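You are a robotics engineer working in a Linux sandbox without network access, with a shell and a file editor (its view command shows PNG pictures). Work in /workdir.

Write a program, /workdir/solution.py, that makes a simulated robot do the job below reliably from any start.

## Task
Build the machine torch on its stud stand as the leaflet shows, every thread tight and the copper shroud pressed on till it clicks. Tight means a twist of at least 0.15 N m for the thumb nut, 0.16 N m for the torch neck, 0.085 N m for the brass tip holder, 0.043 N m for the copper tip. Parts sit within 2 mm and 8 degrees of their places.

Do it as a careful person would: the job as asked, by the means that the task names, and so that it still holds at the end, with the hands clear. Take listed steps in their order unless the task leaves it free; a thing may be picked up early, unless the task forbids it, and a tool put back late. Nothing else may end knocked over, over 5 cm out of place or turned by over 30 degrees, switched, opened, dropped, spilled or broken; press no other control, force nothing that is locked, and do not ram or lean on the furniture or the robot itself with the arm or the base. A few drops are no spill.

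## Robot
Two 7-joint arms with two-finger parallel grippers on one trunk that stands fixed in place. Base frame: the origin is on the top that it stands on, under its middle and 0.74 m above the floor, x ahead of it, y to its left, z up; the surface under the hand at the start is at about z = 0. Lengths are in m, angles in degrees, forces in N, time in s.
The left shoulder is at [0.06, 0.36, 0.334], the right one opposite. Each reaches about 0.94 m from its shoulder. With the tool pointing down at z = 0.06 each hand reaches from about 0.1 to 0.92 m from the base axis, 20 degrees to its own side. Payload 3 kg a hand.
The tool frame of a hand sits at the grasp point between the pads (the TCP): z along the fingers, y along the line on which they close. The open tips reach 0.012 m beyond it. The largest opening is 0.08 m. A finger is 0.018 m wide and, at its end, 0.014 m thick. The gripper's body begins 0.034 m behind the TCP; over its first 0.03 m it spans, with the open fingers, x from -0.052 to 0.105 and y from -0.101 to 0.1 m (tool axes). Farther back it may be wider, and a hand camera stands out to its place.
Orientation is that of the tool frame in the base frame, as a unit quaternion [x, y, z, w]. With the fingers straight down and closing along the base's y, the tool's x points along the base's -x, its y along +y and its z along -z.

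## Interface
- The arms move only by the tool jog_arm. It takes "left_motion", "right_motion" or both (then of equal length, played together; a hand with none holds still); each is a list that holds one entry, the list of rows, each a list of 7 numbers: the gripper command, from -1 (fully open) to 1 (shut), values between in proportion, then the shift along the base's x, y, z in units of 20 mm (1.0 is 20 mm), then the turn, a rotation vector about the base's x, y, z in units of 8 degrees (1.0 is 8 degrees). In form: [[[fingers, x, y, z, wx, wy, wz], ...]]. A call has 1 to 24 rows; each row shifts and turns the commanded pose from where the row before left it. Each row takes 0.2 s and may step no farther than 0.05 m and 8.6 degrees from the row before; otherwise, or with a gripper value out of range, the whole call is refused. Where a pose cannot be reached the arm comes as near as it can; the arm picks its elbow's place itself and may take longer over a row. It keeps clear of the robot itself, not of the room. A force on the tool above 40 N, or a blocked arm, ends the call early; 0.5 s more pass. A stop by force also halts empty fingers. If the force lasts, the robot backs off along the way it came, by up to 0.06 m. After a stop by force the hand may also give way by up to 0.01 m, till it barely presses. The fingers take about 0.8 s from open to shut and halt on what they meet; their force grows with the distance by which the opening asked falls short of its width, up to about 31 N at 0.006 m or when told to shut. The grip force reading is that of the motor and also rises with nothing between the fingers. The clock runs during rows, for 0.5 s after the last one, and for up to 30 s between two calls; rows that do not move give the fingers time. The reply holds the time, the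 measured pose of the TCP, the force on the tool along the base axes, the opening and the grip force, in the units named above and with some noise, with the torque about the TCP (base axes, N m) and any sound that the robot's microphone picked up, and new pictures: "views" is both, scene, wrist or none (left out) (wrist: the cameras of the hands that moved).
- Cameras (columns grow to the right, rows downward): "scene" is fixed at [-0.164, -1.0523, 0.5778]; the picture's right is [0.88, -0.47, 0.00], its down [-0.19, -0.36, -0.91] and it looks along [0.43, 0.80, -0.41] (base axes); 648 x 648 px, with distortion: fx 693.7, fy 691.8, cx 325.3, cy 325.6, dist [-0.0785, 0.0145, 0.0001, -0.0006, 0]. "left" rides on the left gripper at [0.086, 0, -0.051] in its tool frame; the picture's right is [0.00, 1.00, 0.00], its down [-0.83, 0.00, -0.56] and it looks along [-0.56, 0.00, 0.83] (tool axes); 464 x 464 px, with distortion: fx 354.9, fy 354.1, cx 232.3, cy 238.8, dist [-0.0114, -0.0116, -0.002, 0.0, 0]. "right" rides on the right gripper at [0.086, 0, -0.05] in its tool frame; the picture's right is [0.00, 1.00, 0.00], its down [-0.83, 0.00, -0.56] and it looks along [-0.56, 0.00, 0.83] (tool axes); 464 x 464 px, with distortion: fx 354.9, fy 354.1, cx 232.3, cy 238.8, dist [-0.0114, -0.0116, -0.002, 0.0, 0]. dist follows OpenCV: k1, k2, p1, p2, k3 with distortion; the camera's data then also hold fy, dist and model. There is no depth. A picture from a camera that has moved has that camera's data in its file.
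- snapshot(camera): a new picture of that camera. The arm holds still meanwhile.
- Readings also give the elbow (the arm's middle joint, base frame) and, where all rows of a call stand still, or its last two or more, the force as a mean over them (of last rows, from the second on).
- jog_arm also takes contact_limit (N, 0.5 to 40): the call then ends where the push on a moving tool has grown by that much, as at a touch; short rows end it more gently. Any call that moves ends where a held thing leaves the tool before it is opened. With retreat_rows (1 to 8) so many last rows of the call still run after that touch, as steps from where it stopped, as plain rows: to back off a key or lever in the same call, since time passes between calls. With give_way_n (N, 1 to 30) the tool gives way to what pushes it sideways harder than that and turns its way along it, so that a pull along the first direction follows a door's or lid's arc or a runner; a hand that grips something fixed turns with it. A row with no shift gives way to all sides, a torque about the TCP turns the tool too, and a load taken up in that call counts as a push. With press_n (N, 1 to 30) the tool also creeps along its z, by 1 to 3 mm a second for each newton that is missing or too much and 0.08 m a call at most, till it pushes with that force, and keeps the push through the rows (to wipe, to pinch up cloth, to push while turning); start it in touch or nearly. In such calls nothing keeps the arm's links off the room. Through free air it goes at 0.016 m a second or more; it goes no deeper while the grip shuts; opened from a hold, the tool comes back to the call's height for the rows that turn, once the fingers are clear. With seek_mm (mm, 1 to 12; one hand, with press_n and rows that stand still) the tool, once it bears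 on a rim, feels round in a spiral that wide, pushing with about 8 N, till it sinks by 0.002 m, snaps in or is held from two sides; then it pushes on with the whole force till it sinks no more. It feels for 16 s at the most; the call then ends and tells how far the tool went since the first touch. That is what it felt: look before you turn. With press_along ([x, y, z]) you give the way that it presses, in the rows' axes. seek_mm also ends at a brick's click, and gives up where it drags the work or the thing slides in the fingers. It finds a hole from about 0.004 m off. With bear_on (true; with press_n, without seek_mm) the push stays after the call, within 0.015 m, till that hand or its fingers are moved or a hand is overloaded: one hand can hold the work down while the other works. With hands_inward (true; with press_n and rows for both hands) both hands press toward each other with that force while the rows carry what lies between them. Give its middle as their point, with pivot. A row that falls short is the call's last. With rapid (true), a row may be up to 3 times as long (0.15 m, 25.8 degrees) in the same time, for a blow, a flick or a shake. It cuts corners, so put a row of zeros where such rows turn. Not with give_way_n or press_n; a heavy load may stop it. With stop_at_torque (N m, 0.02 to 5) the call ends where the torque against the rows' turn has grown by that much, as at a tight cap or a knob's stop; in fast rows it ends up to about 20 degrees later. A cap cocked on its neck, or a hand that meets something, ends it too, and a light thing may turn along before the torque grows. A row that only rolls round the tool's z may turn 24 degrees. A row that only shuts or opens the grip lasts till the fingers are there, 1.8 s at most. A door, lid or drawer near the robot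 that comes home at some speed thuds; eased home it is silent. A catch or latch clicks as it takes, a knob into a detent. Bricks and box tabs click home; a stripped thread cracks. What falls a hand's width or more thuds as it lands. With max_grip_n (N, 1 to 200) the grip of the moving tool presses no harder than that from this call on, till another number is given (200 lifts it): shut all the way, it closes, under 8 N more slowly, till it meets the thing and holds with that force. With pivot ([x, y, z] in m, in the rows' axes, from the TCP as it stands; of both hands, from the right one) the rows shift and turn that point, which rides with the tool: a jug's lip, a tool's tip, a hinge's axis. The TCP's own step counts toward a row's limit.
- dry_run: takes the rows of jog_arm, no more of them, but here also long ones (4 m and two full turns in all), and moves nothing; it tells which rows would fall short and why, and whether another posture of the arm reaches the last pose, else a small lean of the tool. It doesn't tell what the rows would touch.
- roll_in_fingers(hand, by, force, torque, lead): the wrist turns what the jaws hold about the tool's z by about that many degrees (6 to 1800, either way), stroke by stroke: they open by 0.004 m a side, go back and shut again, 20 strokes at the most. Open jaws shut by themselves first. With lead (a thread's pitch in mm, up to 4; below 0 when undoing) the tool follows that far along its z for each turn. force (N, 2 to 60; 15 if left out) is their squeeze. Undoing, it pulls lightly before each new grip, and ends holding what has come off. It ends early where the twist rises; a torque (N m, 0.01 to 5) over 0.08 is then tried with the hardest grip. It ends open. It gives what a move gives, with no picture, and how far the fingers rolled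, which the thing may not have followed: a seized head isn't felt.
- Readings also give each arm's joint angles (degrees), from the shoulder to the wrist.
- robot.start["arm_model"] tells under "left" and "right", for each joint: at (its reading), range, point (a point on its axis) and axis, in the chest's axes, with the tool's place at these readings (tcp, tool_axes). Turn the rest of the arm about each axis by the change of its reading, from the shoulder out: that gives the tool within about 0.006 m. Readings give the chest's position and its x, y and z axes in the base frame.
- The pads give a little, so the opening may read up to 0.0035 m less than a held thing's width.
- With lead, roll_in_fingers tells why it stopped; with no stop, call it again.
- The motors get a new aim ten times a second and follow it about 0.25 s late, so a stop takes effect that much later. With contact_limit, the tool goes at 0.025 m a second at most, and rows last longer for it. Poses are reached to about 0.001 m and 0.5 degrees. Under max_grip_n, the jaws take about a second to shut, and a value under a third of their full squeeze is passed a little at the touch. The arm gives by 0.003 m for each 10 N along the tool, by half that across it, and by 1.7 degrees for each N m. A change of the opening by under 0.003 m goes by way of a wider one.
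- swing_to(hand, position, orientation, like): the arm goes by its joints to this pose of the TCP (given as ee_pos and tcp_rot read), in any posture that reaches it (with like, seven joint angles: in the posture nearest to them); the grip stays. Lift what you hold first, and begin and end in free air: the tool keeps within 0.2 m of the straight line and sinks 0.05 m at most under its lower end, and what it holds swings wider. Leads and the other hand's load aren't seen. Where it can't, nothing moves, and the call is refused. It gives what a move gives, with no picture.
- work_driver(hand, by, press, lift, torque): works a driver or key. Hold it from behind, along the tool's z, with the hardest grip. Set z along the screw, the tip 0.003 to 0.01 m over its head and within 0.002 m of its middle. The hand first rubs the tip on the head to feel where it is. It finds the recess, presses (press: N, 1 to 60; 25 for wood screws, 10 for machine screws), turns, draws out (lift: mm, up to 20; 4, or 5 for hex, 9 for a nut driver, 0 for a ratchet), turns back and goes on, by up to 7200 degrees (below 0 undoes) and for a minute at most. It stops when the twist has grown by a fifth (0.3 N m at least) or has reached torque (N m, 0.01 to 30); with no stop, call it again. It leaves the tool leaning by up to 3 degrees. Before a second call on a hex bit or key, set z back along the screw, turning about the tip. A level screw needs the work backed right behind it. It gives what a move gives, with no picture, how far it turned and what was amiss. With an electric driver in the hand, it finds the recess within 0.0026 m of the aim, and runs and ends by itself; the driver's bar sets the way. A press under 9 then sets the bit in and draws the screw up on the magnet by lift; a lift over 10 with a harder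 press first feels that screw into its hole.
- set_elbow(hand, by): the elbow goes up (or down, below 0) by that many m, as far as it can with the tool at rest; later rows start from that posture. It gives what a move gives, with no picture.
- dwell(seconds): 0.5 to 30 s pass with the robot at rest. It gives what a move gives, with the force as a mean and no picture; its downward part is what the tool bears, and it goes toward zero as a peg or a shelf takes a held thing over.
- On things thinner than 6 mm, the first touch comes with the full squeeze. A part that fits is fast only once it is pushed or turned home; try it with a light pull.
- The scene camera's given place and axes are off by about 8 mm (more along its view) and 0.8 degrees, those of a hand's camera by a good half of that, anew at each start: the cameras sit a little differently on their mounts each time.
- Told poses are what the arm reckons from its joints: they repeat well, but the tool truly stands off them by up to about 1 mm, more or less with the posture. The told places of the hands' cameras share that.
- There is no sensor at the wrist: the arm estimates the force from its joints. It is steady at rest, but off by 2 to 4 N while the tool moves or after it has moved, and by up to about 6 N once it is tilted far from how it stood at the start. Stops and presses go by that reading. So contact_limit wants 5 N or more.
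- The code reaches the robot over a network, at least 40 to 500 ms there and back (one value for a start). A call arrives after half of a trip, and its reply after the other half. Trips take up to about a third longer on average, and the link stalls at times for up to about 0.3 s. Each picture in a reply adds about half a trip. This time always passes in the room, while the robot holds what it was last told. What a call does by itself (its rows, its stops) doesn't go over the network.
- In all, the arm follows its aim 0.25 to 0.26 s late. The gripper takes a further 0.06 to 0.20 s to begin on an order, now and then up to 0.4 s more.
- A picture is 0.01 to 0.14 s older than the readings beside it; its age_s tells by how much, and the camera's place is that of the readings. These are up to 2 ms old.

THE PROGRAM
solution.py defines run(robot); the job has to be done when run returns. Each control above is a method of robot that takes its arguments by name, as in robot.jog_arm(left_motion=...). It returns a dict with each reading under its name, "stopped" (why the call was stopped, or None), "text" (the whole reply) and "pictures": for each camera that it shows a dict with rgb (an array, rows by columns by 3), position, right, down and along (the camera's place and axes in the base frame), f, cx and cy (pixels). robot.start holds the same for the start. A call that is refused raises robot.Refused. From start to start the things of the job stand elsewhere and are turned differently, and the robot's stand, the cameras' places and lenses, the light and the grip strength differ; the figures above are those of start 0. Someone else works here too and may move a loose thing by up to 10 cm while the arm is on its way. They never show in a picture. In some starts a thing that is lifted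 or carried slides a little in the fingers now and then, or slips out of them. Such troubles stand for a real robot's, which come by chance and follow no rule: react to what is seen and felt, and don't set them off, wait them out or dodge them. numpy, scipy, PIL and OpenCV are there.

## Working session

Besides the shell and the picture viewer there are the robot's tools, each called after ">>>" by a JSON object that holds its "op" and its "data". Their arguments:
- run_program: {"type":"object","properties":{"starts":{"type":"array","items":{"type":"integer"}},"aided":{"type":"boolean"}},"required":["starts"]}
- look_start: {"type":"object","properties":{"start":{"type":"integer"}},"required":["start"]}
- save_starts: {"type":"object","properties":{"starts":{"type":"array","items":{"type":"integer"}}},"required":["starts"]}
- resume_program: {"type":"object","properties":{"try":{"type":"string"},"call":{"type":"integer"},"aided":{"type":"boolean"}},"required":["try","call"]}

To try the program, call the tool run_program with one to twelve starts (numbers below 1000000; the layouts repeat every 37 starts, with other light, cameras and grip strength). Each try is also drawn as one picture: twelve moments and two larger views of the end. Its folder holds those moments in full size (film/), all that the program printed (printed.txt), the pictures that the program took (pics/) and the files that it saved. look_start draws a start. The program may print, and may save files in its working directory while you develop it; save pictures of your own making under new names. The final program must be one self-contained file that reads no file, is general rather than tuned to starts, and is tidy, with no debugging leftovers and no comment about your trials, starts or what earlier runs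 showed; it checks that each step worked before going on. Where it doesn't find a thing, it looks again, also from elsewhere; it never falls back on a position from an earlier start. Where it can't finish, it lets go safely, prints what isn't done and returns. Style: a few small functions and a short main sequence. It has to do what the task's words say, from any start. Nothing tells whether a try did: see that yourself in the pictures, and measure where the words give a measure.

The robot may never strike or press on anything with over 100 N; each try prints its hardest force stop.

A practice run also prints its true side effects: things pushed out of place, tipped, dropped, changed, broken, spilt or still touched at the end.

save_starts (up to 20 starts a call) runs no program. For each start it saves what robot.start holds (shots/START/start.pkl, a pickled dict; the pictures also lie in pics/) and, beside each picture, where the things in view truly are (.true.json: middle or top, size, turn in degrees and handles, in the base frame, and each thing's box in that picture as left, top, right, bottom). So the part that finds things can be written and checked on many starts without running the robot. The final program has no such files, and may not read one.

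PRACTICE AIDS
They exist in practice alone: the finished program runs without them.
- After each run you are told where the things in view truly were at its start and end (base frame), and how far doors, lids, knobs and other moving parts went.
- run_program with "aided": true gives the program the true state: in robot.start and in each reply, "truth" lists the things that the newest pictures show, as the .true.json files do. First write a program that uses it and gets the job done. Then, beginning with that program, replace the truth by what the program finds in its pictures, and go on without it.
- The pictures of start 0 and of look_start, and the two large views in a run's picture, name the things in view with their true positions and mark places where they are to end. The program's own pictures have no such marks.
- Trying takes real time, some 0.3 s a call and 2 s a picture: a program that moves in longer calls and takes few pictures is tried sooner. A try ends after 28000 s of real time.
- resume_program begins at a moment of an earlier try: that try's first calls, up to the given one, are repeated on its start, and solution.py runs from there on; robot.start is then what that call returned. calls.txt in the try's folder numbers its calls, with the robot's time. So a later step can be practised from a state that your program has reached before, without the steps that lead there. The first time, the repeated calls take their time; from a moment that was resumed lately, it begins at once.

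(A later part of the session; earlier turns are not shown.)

>>> {"op": "run_program", "data": {"starts": [112,121,138,145,115,119,125,127,128,134,140,144], "aided": true}}

```text
start 112: the program ran to its end; ended at 3546 s after 2104 calls; force stops 0; side effects: none; picture: runs/031_start112/film.png
truly, at the start (base frame, m): insulating plate middle [0.26, 0.315, 0.023], turned -90.0 degrees; spring housing middle [0.405, 0.216, 0.017], turned 95.0 degrees; die spring middle [0.29, 0.448, 0.024], turned 131.0 degrees; die spring middle [0.24, 0.225, 0.012], turned -36.0 degrees; die spring middle [0.234, 0.403, 0.024], turned -129.0 degrees; neck plate middle [0.307, 0.556, 0.019], turned -162.0 degrees; insulator ring middle [0.14, 0.155, 0.005], turned 168.0 degrees; gas diffuser middle [0.119, -0.104, 0.01], turned 84.0 degrees; thumb nut middle [0.444, -0.216, 0.008], turned -176.0 degrees; thumb nut middle [0.191, -0.173, 0.02], turned 116.0 degrees; torch neck middle [0.334, -0.039, 0.043], turned 6.0 degrees; brass tip holder middle [0.257, -0.173, 0.024], turned -139.0 degrees; copper tip middle [0.365, -0.133, 0.005], turned -102.0 degrees; copper shroud middle [0.098, -0.221, 0.029], turned 7.0 degrees; leaflet middle [0.605, 0.034, 0.133], turned -97.0 degrees; blue plate board middle [0.343, 0.369, 0.013], turned -90.0 degrees
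truly, at the end (base frame, m): insulating plate middle [0.29, 0.12, 0.026], turned 90.0 degrees; spring housing middle [0.291, 0.12, 0.038], turned 90.0 degrees; neck plate middle [0.289, 0.119, 0.065], turned -90.0 degrees; thumb nut middle [0.29, 0.072, 0.075], turned -52.0 degrees; thumb nut middle [0.29, 0.168, 0.075], turned 168.0 degrees; torch neck middle [0.289, 0.119, 0.115], turned 52.0 degrees; copper tip middle [0.289, 0.119, 0.181], turned -48.0 degrees; copper shroud middle [0.289, 0.119, 0.169], turned -102.0 degrees; green roll board middle [0.34, -1.041, 0.013], turned -90.0 degrees
trying again: the torch neck slipped out of the fingers
trying again: the hands have no room for the die spring
trying again: the copper tip is shut in
trying again: the copper tip is shut in
trying again: the copper tip slipped out of the fingers
trying again: the copper tip slipped out of the fingers
the torch is built

start 121: the program ran to its end; ended at 2191 s after 1311 calls; force stops 2, the hardest at 40 N; side effects: none; picture: runs/031_start121/film.png
truly, at the start (base frame, m): insulating plate middle [0.233, 0.12, 0.023], turned -86.0 degrees; spring housing middle [0.191, 0.257, 0.02], turned -75.0 degrees; die spring middle [0.503, 0.182, 0.012], turned -38.0 degrees; die spring middle [0.313, 0.354, 0.012], turned -154.0 degrees; die spring middle [0.305, 0.287, 0.024], turned -22.0 degrees; die spring middle [0.388, 0.248, 0.024], turned 157.0 degrees; neck plate middle [0.39, -0.102, 0.019], turned -105.0 degrees; insulator ring middle [0.369, 0.0, 0.005], turned -144.0 degrees; gas diffuser middle [0.303, -0.152, 0.018], turned 94.0 degrees; thumb nut middle [0.471, -0.352, 0.008], turned -35.0 degrees; thumb nut middle [0.183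, -0.082, 0.008], turned 62.0 degrees; torch neck middle [0.316, -0.455, 0.014], turned -178.0 degrees; brass tip holder middle [0.276, -0.46, 0.012], turned 152.0 degrees; copper tip middle [0.18, -0.36, 0.015], turned -118.0 degrees; copper shroud middle [0.192, -0.311, 0.029], turned 115.0 degrees; leaflet middle [0.626, -0.152, 0.133], turned -87.0 degrees
truly, at the end (base frame, m): insulating plate middle [0.291, -0.081, 0.026], turned -90.0 degrees; spring housing middle [0.29, -0.081, 0.038], turned -90.0 degrees; neck plate middle [0.29, -0.08, 0.065], turned 90.0 degrees; insulator ring middle [0.29, -0.079, 0.145], turned 167.0 degrees; gas diffuser middle [0.29, -0.079, 0.159], turned -162.0 degrees; thumb nut middle [0.29, -0.032, 0.075], turned 126.0 degrees; thumb nut middle [0.29, -0.128, 0.075], turned 3.0 degrees; torch neck middle [0.29, -0.08, 0.115], turned 73.0 degrees; brass tip holder middle [0.29, -0.08, 0.161], turned -81.0 degrees; copper tip middle [0.208, -0.398, 0.005], turned 33.0 degrees; copper shroud middle [0.192, -0.311, 0.029], turned 115.0 degrees
trying again: the copper tip is not where it was
trying again: the insulating plate slipped out of the fingers
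trying again: the hands have no room for the copper tip
trying again: the hands have no room for the copper tip
trying again: the hands have no room for the copper tip
trying again: the hands have no room for the copper tip
trying again: the hands have no room for the copper tip
trying again: the hands have no room for the copper tip
trying again: the hands have no room for the copper tip
trying again: the hands have no room for the copper tip
trying again: the hands have no room for the copper tip
trying again: the hands have no room for the copper tip
trying again: the hands have no room for the copper tip
trying again: the hands have no room for the copper tip
stopped: too many mishaps. Not done: copper tip, copper shroud

start 138: the program ran to its end; ended at 745 s after 286 calls; force stops 0; side effects: none; picture: runs/031_start138/film.png
truly, at the start (base frame, m): insulating plate middle [0.21, 0.165, 0.023], turned -90.0 degrees; spring housing middle [0.308, 0.312, 0.026], turned 98.0 degrees; die spring middle [0.194, 0.4, 0.012], turned -113.0 degrees; die spring middle [0.453, 0.226, 0.012], turned -13.0 degrees; die spring middle [0.149, 0.278, 0.012], turned -179.0 degrees; die spring middle [0.143, 0.175, 0.012], turned 160.0 degrees; neck plate middle [0.3, 0.019, 0.02], turned 101.0 degrees; insulator ring middle [0.354, -0.084, 0.005], turned -65.0 degrees; gas diffuser middle [0.186, -0.024, 0.01], turned 105.0 degrees; thumb nut middle [0.351, -0.295, 0.02], turned 133.0 degrees; thumb nut middle [0.234, -0.172, 0.008], turned -157.0 degrees; torch neck middle [0.23, -0.229, 0.055], turned 137.0 degrees; brass tip holder middle [0.268, -0.21, 0.024], turned -69.0 degrees; copper tip middle [0.232, 0.055, 0.023], turned 112.0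 degrees; copper shroud middle [0.141, -0.195, 0.029], turned -157.0 degrees; leaflet middle [0.559, -0.027, 0.133], turned -94.0 degrees
truly, at the end (base frame, m): insulating plate middle [0.21, 0.165, 0.023], turned -90.0 degrees; spring housing middle [0.308, 0.312, 0.026], turned 98.0 degrees; die spring middle [0.194, 0.4, 0.012], turned -113.0 degrees; die spring middle [0.453, 0.226, 0.012], turned -13.0 degrees; die spring middle [0.149, 0.278, 0.012], turned -179.0 degrees; die spring middle [0.143, 0.175, 0.012], turned 160.0 degrees; neck plate middle [0.3, 0.019, 0.02], turned 101.0 degrees; insulator ring middle [0.354, -0.084, 0.005], turned -65.0 degrees; gas diffuser middle [0.186, -0.024, 0.01], turned 105.0 degrees; thumb nut middle [0.351, -0.295, 0.02], turned 133.0 degrees; thumb nut middle [0.234, -0.172, 0.008], turned -157.0 degrees; torch neck middle [0.435, 0.037, 0.014], turned -111.0 degrees; brass tip holder middle [0.268, -0.21, 0.024], turned -69.0 degrees; copper tip middle [0.232, 0.055, 0.023], turned 112.0 degrees; copper shroud middle [0.141, -0.195, 0.029], turned -157.0 degrees
trying again: the torch neck has shifted in the fingers
trying again: the torch neck slipped out of the fingers
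trying again: the hands have no room for the die spring
trying again: the hands have no room for the die spring
trying again: the hands have no room for the die spring
trying again: the hands have no room for the die spring
trying again: the hands have no room for the die spring
trying again: the hands have no room for the die spring
trying again: the hands have no room for the die spring
trying again: the hands have no room for the die spring
trying again: the hands have no room for the die spring
trying again: the hands have no room for the die spring
stopped: too many mishaps. Not done: insulating plate, spring housing, die spring, die spring, die spring, die spring, neck plate, thumb nut, thumb nut, torch neck, insulator ring, brass tip holder, gas diffuser, copper tip, copper shroud

start 145: the program ran to its end; ended at 1988 s after 1253 calls; force stops 0; side effects: none; picture: runs/031_start145/film.png
truly, at the start (base frame, m): insulating plate middle [0.263, 0.232, 0.023], turned -91.0 degrees; spring housing middle [0.168, 0.2, 0.008], turned 65.0 degrees; die spring middle [0.456, 0.2, 0.024], turned -77.0 degrees; die spring middle [0.449, 0.008, 0.012], turned 8.0 degrees; die spring middle [0.199, 0.111, 0.012], turned -74.0 degrees; die spring middle [0.335, 0.408, 0.024], turned -60.0 degrees; neck plate middle [0.489, 0.31, 0.026], turned 156.0 degrees; insulator ring middle [0.099, -0.147, 0.005], turned 107.0 degrees; gas diffuser middle [0.192, -0.233, 0.01], turned -92.0 degrees; thumb nut middle [0.445, -0.074, 0.008], turned 130.0 degrees; thumb nut middle [0.408, -0.009, 0.01], turned 87.0 degrees; torch neck middle [0.392, -0.011, 0.027], turned 92.0 degrees; brass tip holder middle [0.255, 0.028, 0.02], turned -118.0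 degrees; copper tip middle [0.271, -0.33, 0.015], turned 109.0 degrees; copper shroud middle [0.343, -0.065, 0.014], turned -21.0 degrees; leaflet middle [0.62, -0.045, 0.133], turned -102.0 degrees
truly, at the end (base frame, m): insulating plate middle [0.29, 0.02, 0.026], turned -90.0 degrees; spring housing middle [0.291, 0.02, 0.038], turned 90.0 degrees; neck plate middle [0.29, 0.021, 0.065], turned 90.0 degrees; insulator ring middle [0.099, -0.147, 0.005], turned 107.0 degrees; gas diffuser middle [0.192, -0.233, 0.01], turned -92.0 degrees; thumb nut middle [0.29, 0.068, 0.075], turned -160.0 degrees; thumb nut middle [0.29, -0.028, 0.075], turned 18.0 degrees; torch neck middle [0.46, -0.227, 0.014], turned -1.0 degrees; brass tip holder middle [0.412, 0.103, 0.012], turned -82.0 degrees; copper tip middle [0.271, -0.33, 0.015], turned 109.0 degrees; copper shroud middle [0.343, -0.065, 0.014], turned -21.0 degrees; rusty roll middle [0.415, -1.14, 0.023], turned -90.0 degrees; green roll board middle [0.34, -1.141, 0.013], turned -90.0 degrees; new roll middle [0.265, -1.14, 0.023], turned -90.0 degrees
trying again: the die spring is not where it was
trying again: the hand has no room for the die spring as it sits in the fingers
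trying again: the die spring is not where it was
trying again: the neck plate slipped out of the fingers
trying again: the thumb nut is not where it was
trying again: the thumb nut is not where it was
trying again: the torch neck slipped out of the fingers
trying again: the hands have no room for the torch neck
trying again: the hands have no room for the torch neck
trying again: the hands have no room for the torch neck
trying again: the hands have no room for the torch neck
trying again: the hands have no room for the torch neck
trying again: the hands have no room for the torch neck
trying again: the hands have no room for the torch neck
trying again: the hands have no room for the torch neck
trying again: the hands have no room for the torch neck
trying again: the hands have no room for the torch neck
trying again: the hands have no room for the torch neck
stopped: too many mishaps. Not done: torch neck, insulator ring, brass tip holder, gas diffuser, copper tip, copper shroud

start 115: the program ran to its end; ended at 2509 s after 1455 calls; force stops 0; side effects: none; picture: runs/031_start115/film.png
truly, at the start (base frame, m): insulating plate middle [0.26, 0.065, 0.023], turned -90.0 degrees; spring housing middle [0.326, 0.277, 0.014], turned -7.0 degrees; die spring middle [0.213, 0.18, 0.012], turned 62.0 degrees; die spring middle [0.244, -0.028, 0.006], turned 36.0 degrees; die spring middle [0.475, 0.123, 0.012], turned -7.0 degrees; die spring middle [0.432, 0.169, 0.024], turned 6.0 degrees; neck plate middle [0.162, -0.074, 0.019], turned -162.0 degrees; insulator ring middle [0.39, -0.131, 0.005], turned -25.0 degrees; gas diffuser middle [0.465, -0.298, 0.01], turned 132.0 degrees; thumb nut middle [0.241, -0.493, 0.008], turned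 -116.0 degrees; thumb nut middle [0.184, -0.347, 0.008], turned -134.0 degrees; torch neck middle [0.42, -0.473, 0.043], turned 135.0 degrees; brass tip holder middle [0.443, -0.261, 0.024], turned -88.0 degrees; copper tip middle [0.252, -0.268, 0.027], turned 83.0 degrees; copper shroud middle [0.367, -0.479, 0.029], turned 55.0 degrees; leaflet middle [0.618, -0.136, 0.133], turned -85.0 degrees
truly, at the end (base frame, m): insulating plate middle [0.29, -0.13, 0.026], turned -89.0 degrees; spring housing middle [0.29, -0.13, 0.038], turned -90.0 degrees; neck plate middle [0.291, -0.13, 0.065], turned -90.0 degrees; insulator ring middle [0.291, -0.13, 0.145], turned 3.0 degrees; gas diffuser middle [0.291, -0.13, 0.159], turned 69.0 degrees; thumb nut middle [0.29, -0.082, 0.075], turned -59.0 degrees; thumb nut middle [0.29, -0.178, 0.075], turned -98.0 degrees; torch neck middle [0.291, -0.13, 0.115], turned 113.0 degrees; brass tip holder middle [0.291, -0.13, 0.161], turned -74.0 degrees; copper tip middle [0.291, -0.13, 0.181], turned -154.0 degrees; copper shroud middle [0.291, -0.13, 0.169], turned 4.0 degrees
trying again: the insulating plate slipped out of the fingers
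trying again: the left hand is held up
trying again: the left hand is held up
trying again: the left hand is held up
trying again: the left hand is held up
trying again: the left hand is held up
trying again: the left hand is held up
the torch is built

start 119: the program ran to its end; ended at 2105 s after 1311 calls; force stops 0; side effects: none; picture: runs/031_start119/film.png
truly, at the start (base frame, m): insulating plate middle [0.26, 0.115, 0.023], turned -90.0 degrees; spring housing middle [0.358, -0.064, 0.012], turned 84.0 degrees; die spring middle [0.21, 0.063, 0.012], turned -167.0 degrees; die spring middle [0.181, 0.212, 0.012], turned -131.0 degrees; die spring middle [0.382, 0.316, 0.012], turned 13.0 degrees; die spring middle [0.498, 0.195, 0.012], turned -103.0 degrees; neck plate middle [0.238, 0.317, 0.019], turned 16.0 degrees; insulator ring middle [0.225, -0.021, 0.005], turned 86.0 degrees; thumb nut middle [0.38, -0.23, 0.02], turned 35.0 degrees; thumb nut middle [0.302, -0.185, 0.011], turned 177.0 degrees; brass tip holder middle [0.176, -0.248, 0.012], turned -102.0 degrees; copper tip middle [0.242, -0.151, 0.015], turned 63.0 degrees; copper shroud middle [0.427, -0.227, 0.041], turned 78.0 degrees; leaflet middle [0.613, -0.151, 0.133], turned -91.0 degrees; blue plate board middle [0.342, 0.169, 0.013], turned -90.0 degrees
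truly, at the end (base frame, m): insulating plate middle [0.29, -0.081, 0.026], turned -89.0 degrees; spring housing middle [0.29, -0.08, 0.038], turned -90.0 degrees; neck plate middle [0.291, -0.081, 0.065], turned -90.0 degrees; insulator ring middle [0.291, -0.081, 0.145], turned 86.0 degrees; gas diffuser middle [0.291, -0.08, 0.159], turned -17.0 degrees; thumb nut middle [0.29, -0.128, 0.075], turned -44.0 degrees; thumb nut middle [0.29, -0.032, 0.075], turned -22.0 degrees; torch neck middle [0.291, -0.081, 0.115], turned -34.0 degrees; brass tip holder middle [0.291, -0.081, 0.161], turned 171.0 degrees; copper tip middle [0.291, -0.081, 0.181], turned 139.0 degrees; copper shroud middle [0.291, -0.081, 0.169], turned 74.0 degrees
trying again: the spring housing slipped out of the fingers
trying again: the thumb nut has come off its thread
trying again: the thumb nut has come off its thread
the torch is built

start 125: the program ran to its end; ended at 1878 s after 1158 calls; force stops 0; side effects: none; picture: runs/031_start125/film.png
truly, at the start (base frame, m): insulating plate middle [0.26, 0.215, 0.023], turned -90.0 degrees; spring housing middle [0.35, 0.467, 0.008], turned 152.0 degrees; die spring middle [0.264, 0.122, 0.012], turned -143.0 degrees; die spring middle [0.341, 0.057, 0.012], turned 162.0 degrees; die spring middle [0.172, 0.178, 0.012], turned -14.0 degrees; die spring middle [0.281, 0.331, 0.024], turned 116.0 degrees; neck plate middle [0.393, 0.253, 0.032], turned -54.0 degrees; insulator ring middle [0.29, -0.182, 0.017], turned -164.0 degrees; gas diffuser middle [0.173, -0.222, 0.01], turned -17.0 degrees; thumb nut middle [0.429, 0.034, 0.008], turned -176.0 degrees; thumb nut middle [0.353, -0.126, 0.02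], turned 110.0 degrees; torch neck middle [0.401, -0.346, 0.043], turned 115.0 degrees; brass tip holder middle [0.459, -0.189, 0.012], turned 25.0 degrees; copper tip middle [0.31, -0.15, 0.027], turned -162.0 degrees; copper shroud middle [0.221, -0.041, 0.013], turned -92.0 degrees; leaflet middle [0.621, 0.003, 0.133], turned -92.0 degrees
truly, at the end (base frame, m): insulating plate middle [0.29, 0.02, 0.026], turned -90.0 degrees; spring housing middle [0.29, 0.019, 0.038], turned 90.0 degrees; neck plate middle [0.29, 0.021, 0.065], turned -90.0 degrees; insulator ring middle [0.29, 0.021, 0.145], turned 147.0 degrees; gas diffuser middle [0.29, 0.02, 0.159], turned -104.0 degrees; thumb nut middle [0.29, -0.028, 0.075], turned 78.0 degrees; thumb nut middle [0.29, 0.068, 0.075], turned 109.0 degrees; torch neck middle [0.29, 0.021, 0.115], turned 56.0 degrees; brass tip holder middle [0.29, 0.021, 0.161], turned 148.0 degrees; copper tip middle [0.29, 0.021, 0.181], turned 149.0 degrees; copper shroud middle [0.29, 0.021, 0.169], turned 15.0 degrees
the torch is built

start 127: the program ran to its end; ended at 2053 s after 1259 calls; force stops 1, the hardest at 40 N; side effects: none; picture: runs/031_start127/film.png
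truly, at the start (base frame, m): insulating plate middle [0.234, 0.162, 0.023], turned -93.0 degrees; spring housing middle [0.492, 0.222, 0.008], turned 93.0 degrees; die spring middle [0.345, 0.139, 0.024], turned -149.0 degrees; die spring middle [0.297, 0.323, 0.024], turned -109.0 degrees; die spring middle [0.23, -0.052, 0.006], turned 82.0 degrees; die spring middle [0.421, 0.255, 0.024], turned 33.0 degrees; neck plate middle [0.389, 0.369, 0.026], turned -106.0 degrees; insulator ring middle [0.231, -0.326, 0.017], turned 79.0 degrees; gas diffuser middle [0.37, -0.342, 0.022], turned -10.0 degrees; thumb nut middle [0.432, -0.149, 0.008], turned 113.0 degrees; thumb nut middle [0.272, -0.472, 0.008], turned 23.0 degrees; torch neck middle [0.24, -0.415, 0.055], turned 77.0 degrees; brass tip holder middle [0.358, -0.386, 0.024], turned -36.0 degrees; copper tip middle [0.474, -0.298, 0.015], turned -84.0 degrees; copper shroud middle [0.214, -0.159, 0.029], turned -30.0 degrees; leaflet middle [0.624, -0.077, 0.133], turned -87.0 degrees
truly, at the end (base frame, m): insulating plate middle [0.291, -0.081, 0.026], turned 90.0 degrees; spring housing middle [0.29, -0.081, 0.038], turned 90.0 degrees; neck plate middle [0.29, -0.081, 0.065], turned 89.0 degrees; thumb nut middle [0.29, -0.128, 0.075], turned 128.0 degrees; thumb nut middle [0.29, -0.032, 0.075], turned -69.0 degrees; torch neck middle [0.29, -0.081, 0.115], turned -18.0 degrees; copper tip middle [0.29, -0.081, 0.181], turned -120.0 degrees; copper shroud middle [0.29, -0.081, 0.169], turned 14.0 degrees; new roll middle [0.265, -1.24, 0.023], turned -90.0 degrees
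the torch is built

start 128: the program ran to its end; ended at 2104 s after 1199 calls; force stops 3, the hardest at 40 N; side effects: none; picture: runs/031_start128/film.png
truly, at the start (base frame, m): insulating plate middle [0.246, 0.308, 0.023], turned -90.0 degrees; spring housing middle [0.19, 0.124, 0.008], turned -52.0 degrees; die spring middle [0.505, 0.37, 0.012], turned -115.0 degrees; die spring middle [0.47, 0.408, 0.012], turned 97.0 degrees; die spring middle [0.413, 0.447, 0.024], turned -59.0 degrees; die spring middle [0.184, 0.211, 0.012], turned 14.0 degrees; neck plate middle [0.271, 0.565, 0.019], turned -135.0 degrees; insulator ring middle [0.161, -0.208, 0.005], turned -141.0 degrees; gas diffuser middle [0.433, -0.136, 0.022], turned -2.0 degrees; thumb nut middle [0.234, 0.022, 0.008], turned 109.0 degrees; thumb nut middle [0.296, 0.027, 0.01], turned 74.0 degrees; torch neck middle [0.167, -0.057, 0.043], turned -43.0 degrees; brass tip holder middle [0.223, -0.221, 0.012], turned 139.0 degrees; copper tip middle [0.332, -0.106, 0.027], turned -28.0 degrees; copper shroud middle [0.433, -0.041, 0.041], turned -30.0 degrees; leaflet middle [0.616, 0.017, 0.133], turned -99.0 degrees
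truly, at the end (base frame, m): insulating plate middle [0.29, 0.12, 0.026], turned 90.0 degrees; spring housing middle [0.29, 0.121, 0.038], turned 90.0 degrees; neck plate middle [0.29, 0.12, 0.065], turned -90.0 degrees; insulator ring middle [0.291, 0.12, 0.145], turned 117.0 degrees; thumb nut middle [0.29, 0.072, 0.075], turned -31.0 degrees; thumb nut middle [0.29, 0.168, 0.075], turned -79.0 degrees; torch neck middle [0.29, 0.12, 0.115], turned 63.0 degrees; brass tip holder middle [0.29, 0.12, 0.161], turned -106.0 degrees; copper tip middle [0.29, 0.12, 0.181], turned -62.0 degrees; copper shroud middle [0.29, 0.12, 0.169], turned -68.0 degrees
the torch is built

start 134: the program ran to its end; ended at 1924 s after 1319 calls; force stops 0; side effects: none; picture: runs/031_start134/film.png
truly, at the start (base frame, m): insulating plate middle [0.263, 0.406, 0.023], turned -90.0 degrees; spring housing middle [0.358, 0.487, 0.028], turned -97.0 degrees; die spring middle [0.197, 0.346, 0.012], turned -78.0 degrees; die spring middle [0.419, 0.424, 0.024], turned 72.0 degrees; die spring middle [0.411, 0.509, 0.024], turned -161.0 degrees; die spring middle [0.279, 0.628, 0.012], turned -68.0 degrees; neck plate middle [0.216, 0.553, 0.026], turned -14.0 degrees; insulator ring middle [0.404, 0.254, 0.005], turned -162.0 degrees; gas diffuser middle [0.347, 0.177, 0.01], turned 62.0 degrees; thumb nut middle [0.232, -0.153, 0.02], turned 120.0 degrees; torch neck middle [0.199, 0.252, 0.043], turned -121.0 degrees; brass tip holder middle [0.431, 0.294, 0.012], turned -159.0 degrees; copper tip middle [0.305, 0.011, 0.027], turned 3.0 degrees; copper shroud middle [0.354, 0.073, 0.041], turned 109.0 degrees; leaflet middle [0.596, 0.12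, 0.133], turned -89.0 degrees; blue plate board middle [0.345, 0.459, 0.013], turned -90.0 degrees
truly, at the end (base frame, m): insulating plate middle [0.29, 0.221, 0.026], turned 90.0 degrees; spring housing middle [0.29, 0.221, 0.038], turned 90.0 degrees; neck plate middle [0.289, 0.22, 0.065], turned -90.0 degrees; thumb nut middle [0.29, 0.268, 0.075], turned -111.0 degrees; torch neck middle [0.289, 0.22, 0.115], turned -122.0 degrees; brass tip holder middle [0.289, 0.22, 0.161], turned -75.0 degrees; copper shroud middle [0.289, 0.22, 0.169], turned 123.0 degrees; rusty roll middle [0.415, -0.94, 0.023], turned -90.0 degrees; green roll board middle [0.34, -0.941, 0.013], turned -90.0 degrees; new roll middle [0.265, -0.94, 0.023], turned -90.0 degrees; rusty roll middle [0.415, -1.015, 0.023], turned -90.0 degrees; new roll middle [0.265, -1.015, 0.023], turned -90.0 degrees; leaflet middle [0.609, -1.18, 0.133], turned -90.0 degrees
trying again: the left hand is held up
trying again: the hand finds no way to set the thumb nut down
trying again: the thumb nut has come off its thread
the torch is built

start 140: the program ran to its end; ended at 1716 s after 1169 calls; force stops 0; side effects: none; picture: runs/031_start140/film.png
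truly, at the start (base frame, m): insulating plate middle [0.254, 0.245, 0.023], turned -88.0 degrees; spring housing middle [0.383, 0.49, 0.014], turned 63.0 degrees; die spring middle [0.456, 0.101, 0.012], turned -95.0 degrees; die spring middle [0.324, -0.008, 0.02], turned -119.0 degrees; die spring middle [0.333, 0.287, 0.024], turned 117.0 degrees; die spring middle [0.178, 0.157, 0.012], turned 13.0 degrees; neck plate middle [0.414, 0.25, 0.032], turned -88.0 degrees; insulator ring middle [0.135, 0.043, 0.005], turned 121.0 degrees; gas diffuser middle [0.2, -0.315, 0.01], turned -156.0 degrees; thumb nut middle [0.309, -0.052, 0.016], turned 178.0 degrees; thumb nut middle [0.232, 0.038, 0.011], turned -90.0 degrees; torch neck middle [0.231, -0.219, 0.055], turned 123.0 degrees; brass tip holder middle [0.47, -0.201, 0.012], turned -167.0 degrees; copper tip middle [0.413, -0.114, 0.027], turned -96.0 degrees; copper shroud middle [0.419, -0.248, 0.041], turned -117.0 degrees; leaflet middle [0.636, 0.032, 0.133], turned -88.0 degrees
truly, at the end (base frame, m): insulating plate middle [0.29, 0.019, 0.026], turned -90.0 degrees; spring housing middle [0.291, 0.02, 0.038], turned -90.0 degrees; neck plate middle [0.29, 0.019, 0.065], turned -91.0 degrees; insulator ring middle [0.291, 0.019, 0.145], turned 173.0 degrees; gas diffuser middle [0.29, 0.019, 0.159], turned 125.0 degrees; thumb nut middle [0.29, -0.028, 0.075], turned 118.0 degrees; thumb nut middle [0.29, 0.068, 0.075], turned 171.0 degrees; torch neck middle [0.29, 0.019, 0.115], turned 45.0 degrees; brass tip holder middle [0.29, 0.019, 0.161], turned 148.0 degrees; copper tip middle [0.29, 0.019, 0.181], turned -61.0 degrees; copper shroud middle [0.29, 0.019, 0.169], turned -155.0 degrees
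the torch is built

start 144: the program ran to its end; ended at 2055 s after 1327 calls; force stops 0; side effects: none; picture: runs/031_start144/film.png
truly, at the start (base frame, m): insulating plate middle [0.26, 0.215, 0.023], turned -90.0 degrees; spring housing middle [0.184, 0.065, 0.008], turned -157.0 degrees; die spring middle [0.208, 0.389, 0.012], turned -138.0 degrees; die spring middle [0.403, 0.357, 0.024], turned 123.0 degrees; die spring middle [0.355, 0.083, 0.006], turned -89.0 degrees; die spring middle [0.352, 0.055, 0.012], turned 129.0 degrees; neck plate middle [0.428, 0.084, 0.019], turned -111.0 degrees; insulator ring middle [0.394, -0.281, 0.017], turned 133.0 degrees; gas diffuser middle [0.365, -0.102, 0.022], turned -90.0 degrees; thumb nut middle [0.21, -0.304, 0.011], turned 111.0 degrees; thumb nut middle [0.173, -0.203, 0.008], turned 82.0 degrees; torch neck middle [0.337, -0.287, 0.055], turned 17.0 degrees; brass tip holder middle [0.318, -0.23, 0.024], turned -24.0 degrees; copper tip middle [0.211, -0.25, 0.015], turned 89.0 degrees; copper shroud middle [0.247, -0.094, 0.025], turned -164.0 degrees; leaflet middle [0.63, 0.088, 0.133], turned -87.0 degrees
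truly, at the end (base frame, m): insulating plate middle [0.29, 0.02, 0.026], turned -91.0 degrees; spring housing middle [0.29, 0.02, 0.038], turned 90.0 degrees; neck plate middle [0.29, 0.02, 0.065], turned -90.0 degrees; thumb nut middle [0.29, 0.068, 0.075], turned 136.0 degrees; thumb nut middle [0.29, -0.028, 0.075], turned -126.0 degrees; torch neck middle [0.29, 0.02, 0.115], turned 48.0 degrees; copper tip middle [0.29, 0.02, 0.181], turned 124.0 degrees; copper shroud middle [0.29, 0.02, 0.169], turned 121.0 degrees; new roll middle [0.265, -1.14, 0.023], turned -90.0 degrees; green roll board middle [0.34, -1.141, 0.013], turned -90.0 degrees; rusty roll middle [0.415, -1.215, 0.023], turned -90.0 degrees; new roll middle [0.265, -1.215, 0.023], turned -90.0 degrees
trying again: the spring housing is not where it was
trying again: the right hand is held up
trying again: the copper tip is not where it was
trying again: the copper shroud has shifted in the fingers
trying again: the copper shroud slipped out of the fingers
the torch is built
```

```bash
cd /workdir && for r in runs/031_*; do echo "== $r"; grep -aE "MISHAP|CRASH|leant|blocked|limit at 40|REFUSED" $r/log.txt | cut -c1-200 | head -24; done
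```

```text
== runs/031_start112
MISHAP the torch neck slipped out of the fingers
MISHAP the hands have no room for the die spring
#- swing_to left[5, -7, 9, 164, -103, -1, -93] REFUSED it found no way there; nothing moved
#- swing_to left[19, -1, 3, 162, 70, 10, -106] REFUSED it found no way there; nothing moved
#- swing_to left[-17, 11, -28, 149, -92, 1, -43] REFUSED it found no way there; nothing moved
#- swing_to left[-8, 11, -21, 145, -52, 22, -68] REFUSED it found no way there; nothing moved
MISHAP the copper tip is shut in
MISHAP the copper tip is shut in
MISHAP the copper tip slipped out of the fingers
MISHAP the copper tip slipped out of the fingers
== runs/031_start115
MISHAP the insulating plate slipped out of the fingers
MISHAP the left hand is held up
MISHAP the left hand is held up
MISHAP the left hand is held up
MISHAP the left hand is held up
MISHAP the left hand is held up
MISHAP the left hand is held up
#- swing_to right[33, 2, -46, 160, -102, -4, -91] REFUSED it found no way there; nothing moved
#- swing_to right[40, -3, -29, 161, -64, 9, -128] REFUSED it found no way there; nothing moved
== runs/031_start119
MISHAP the spring housing slipped out of the fingers
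#- swing_to right[80, 26, -2, 121, 1, 33, 53] REFUSED it found no way there; nothing moved
#- swing_to right[80, 26, -2, 121, 1, 33, 33] REFUSED it found no way there; nothing moved
#- swing_to right[80, 26, -2, 121, 1, 33, 53] REFUSED it found no way there; nothing moved
#- swing_to right[80, 26, -2, 121, 1, 33, 33] REFUSED it found no way there; nothing moved
#- swing_to right[80, 26, -2, 121, 1, 33, 53] REFUSED it found no way there; nothing moved
MISHAP the thumb nut has come off its thread
MISHAP the thumb nut has come off its thread
#- swing_to right[11, 9, 0, 145, 98, 43, -18] REFUSED it found no way there; nothing moved
#- swing_to right[9, 8, 1, 148, 111, 27, -29] REFUSED it found no way there; nothing moved
#- swing_to right[7, 7, 1, 151, 123, 11, -41] REFUSED it found no way there; nothing moved
== runs/031_start121
#- swing_to right[48, 15, -6, 136, -61, -20, 66] REFUSED it found no way there; nothing moved
#- swing_to right[38, 15, -5, 139, -70, -20, 35] REFUSED it found no way there; nothing moved
#- swing_to right[27, 15, -5, 141, -79, -19, 5] REFUSED it found no way there; nothing moved
#- swing_to right[48, 15, -6, 136, -61, -20, 66] REFUSED it found no way there; nothing moved
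#- swing_to right[38, 15, -5, 139, -70, -20, 35] REFUSED it found no way there; nothing moved
#- swing_to right[48, 15, -6, 136, -61, -20, 66] REFUSED it found no way there; nothing moved
#- swing_to left[42, 40, 32, 92, -15, 65, -112] REFUSED it found no way there; nothing moved
#- swing_to left[42, 50, 41, 81, -19, 70, -97] REFUSED it found no way there; nothing moved
MISHAP the copper tip is not where it was
MISHAP the insulating plate slipped out of the fingers
#361 t=667.5 rt=954 jog_arm {'right_motion': '2x[1, 0, 0, 0, 0, 0, 0]', 'press_n': 8, 'seek_mm': 3, 'press_along': [0, 0, -1]} p=[0.2902, -0.0937, 0.0344] F=[-1.7, 0.1, -1.7] M=[0.26, -0.22, 0.03] g=0
#381 t=701.7 rt=999 jog_arm {'right_motion': '2x[1, 0, 0, 0, 0, 0, 0]', 'press_n': 8, 'seek_mm': 3, 'press_along': [0, 0, -1]} p=[0.2897, -0.0941, 0.0342] F=[0.2, -1.4, -1.5] M=[0.27, -0.27, 0.18] g=0
#- swing_to right[-17, -6, 38, 158, 77, 16, 55] REFUSED it found no way there; nothing moved
#- swing_to right[-27, 0, 39, 158, 92, 8, 48] REFUSED it found no way there; nothing moved
MISHAP the hands have no room for the copper tip
MISHAP the hands have no room for the copper tip
MISHAP the hands have no room for the copper tip
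MISHAP the hands have no room for the copper tip
MISHAP the hands have no room for the copper tip
MISHAP the hands have no room for the copper tip
MISHAP the hands have no room for the copper tip
MISHAP the hands have no room for the copper tip
MISHAP the hands have no room for the copper tip
MISHAP the hands have no room for the copper tip
== runs/031_start125
== runs/031_start127
#138 t=244.6 rt=483 jog_arm {'right_motion': '7x[1.0, 0.0, 0.0, -0.045, 0.0, -0.0, 0.0]', 'contact_limit': 6} p=[0.2905, -0.0935, 0.0349] F=[1.6, -0.3, -0.4] M=[-0.15, -0.08, 0.1] g=0.0494 30.0N STOP 
#- swing_to left[44, 50, 36, 90, -24, 48, 10] REFUSED it found no way there; nothing moved
#- swing_to left[44, 50, 36, 90, -24, 48, -10] REFUSED it found no way there; nothing moved
#- swing_to left[44, 50, 36, 90, -24, 48, 10] REFUSED it found no way there; nothing moved
#- swing_to left[44, 50, 36, 90, -24, 48, -10] REFUSED it found no way there; nothing moved
#- swing_to left[44, 50, 36, 90, -24, 48, 10] REFUSED it found no way there; nothing moved
== runs/031_start128
#182 t=370.6 rt=577 jog_arm {'left_motion': '9x[1.0, 0.0, 0.0, -0.048, -0.0, 0.0, 0.0]', 'contact_limit': 6} p=[0.2902, 0.1344, 0.0343] F=[0.6, 0.1, 1.7] M=[-0.19, 0.15, 0.05] g=0.0496 24.2N STOP 9 (l
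#277 t=544.9 rt=800 jog_arm {'left_motion': '2x[1, 0, 0, 0, 0, 0, 0]', 'press_n': 8, 'seek_mm': 3, 'press_along': [0, 0, -1]} p=[0.2811, 0.1344, 0.059] F=[0.9, -1.0, 0.8] M=[-0.17, 0.05, 0.03] g=0.010
#- swing_to right[77, 26, 0, 121, -1, 34, 46] REFUSED it found no way there; nothing moved
#- swing_to right[77, 26, 0, 121, -1, 34, 26] REFUSED it found no way there; nothing moved
#- swing_to right[77, 26, 0, 121, -1, 34, 46] REFUSED it found no way there; nothing moved
#- swing_to right[77, 26, 0, 121, -1, 34, 26] REFUSED it found no way there; nothing moved
#- swing_to right[77, 26, 0, 121, -1, 34, 46] REFUSED it found no way there; nothing moved
#862 t=1557.5 rt=2092 jog_arm {'left_motion': '1x[0.282, -0.007, -0.104, -0.591, 0.0, 0.0, -0.0]', 'contact_limit': 8} p=[0.1615, -0.2073, 0.0139] F=[-0.4, -1.1, 0.2] M=[0.04, 0.08, 0.0] g=0.0291 0.0N
== runs/031_start134
MISHAP the left hand is held up
#- swing_to left[40, 1, 9, 155, 156, -19, 71] REFUSED it found no way there; nothing moved
#- swing_to left[14, -1, 34, 155, 160, -20, -14] REFUSED it found no way there; nothing moved
#- swing_to left[14, -1, 34, 155, 160, -20, 66] REFUSED it found no way there; nothing moved
#- swing_to left[38, 3, -27, 153, -154, -25, -103] REFUSED it found no way there; nothing moved
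MISHAP the hand finds no way to set the thumb nut down
MISHAP the thumb nut has come off its thread
== runs/031_start138
MISHAP the torch neck has shifted in the fingers
MISHAP the torch neck slipped out of the fingers
MISHAP the hands have no room for the die spring
MISHAP the hands have no room for the die spring
MISHAP the hands have no room for the die spring
MISHAP the hands have no room for the die spring
MISHAP the hands have no room for the die spring
MISHAP the hands have no room for the die spring
MISHAP the hands have no room for the die spring
MISHAP the hands have no room for the die spring
MISHAP the hands have no room for the die spring
MISHAP the hands have no room for the die spring
== runs/031_start140
#- swing_to left[40, 51, 38, 94, -12, 44, -5] REFUSED it found no way there; nothing moved
#- swing_to left[40, 51, 38, 94, -12, 44, -5] REFUSED it found no way there; nothing moved
== runs/031_start144
MISHAP the spring housing is not where it was
MISHAP the right hand is held up
MISHAP the copper tip is not where it was
MISHAP the copper shroud has shifted in the fingers
MISHAP the copper shroud slipped out of the fingers
== runs/031_start145
MISHAP the die spring is not where it was
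MISHAP the hand has no room for the die spring as it sits in the fingers
MISHAP the die spring is not where it was
MISHAP the neck plate slipped out of the fingers
MISHAP the thumb nut is not where it was
MISHAP the thumb nut is not where it was
MISHAP the torch neck slipped out of the fingers
MISHAP the hands have no room for the torch neck
MISHAP the hands have no room for the torch neck
MISHAP the hands have no room for the torch neck
MISHAP the hands have no room for the torch neck
MISHAP the hands have no room for the torch neck
MISHAP the hands have no room for the torch neck
MISHAP the hands have no room for the torch neck
MISHAP the hands have no room for the torch neck
MISHAP the hands have no room for the torch neck
MISHAP the hands have no room for the torch neck
MISHAP the hands have no room for the torch neck
```

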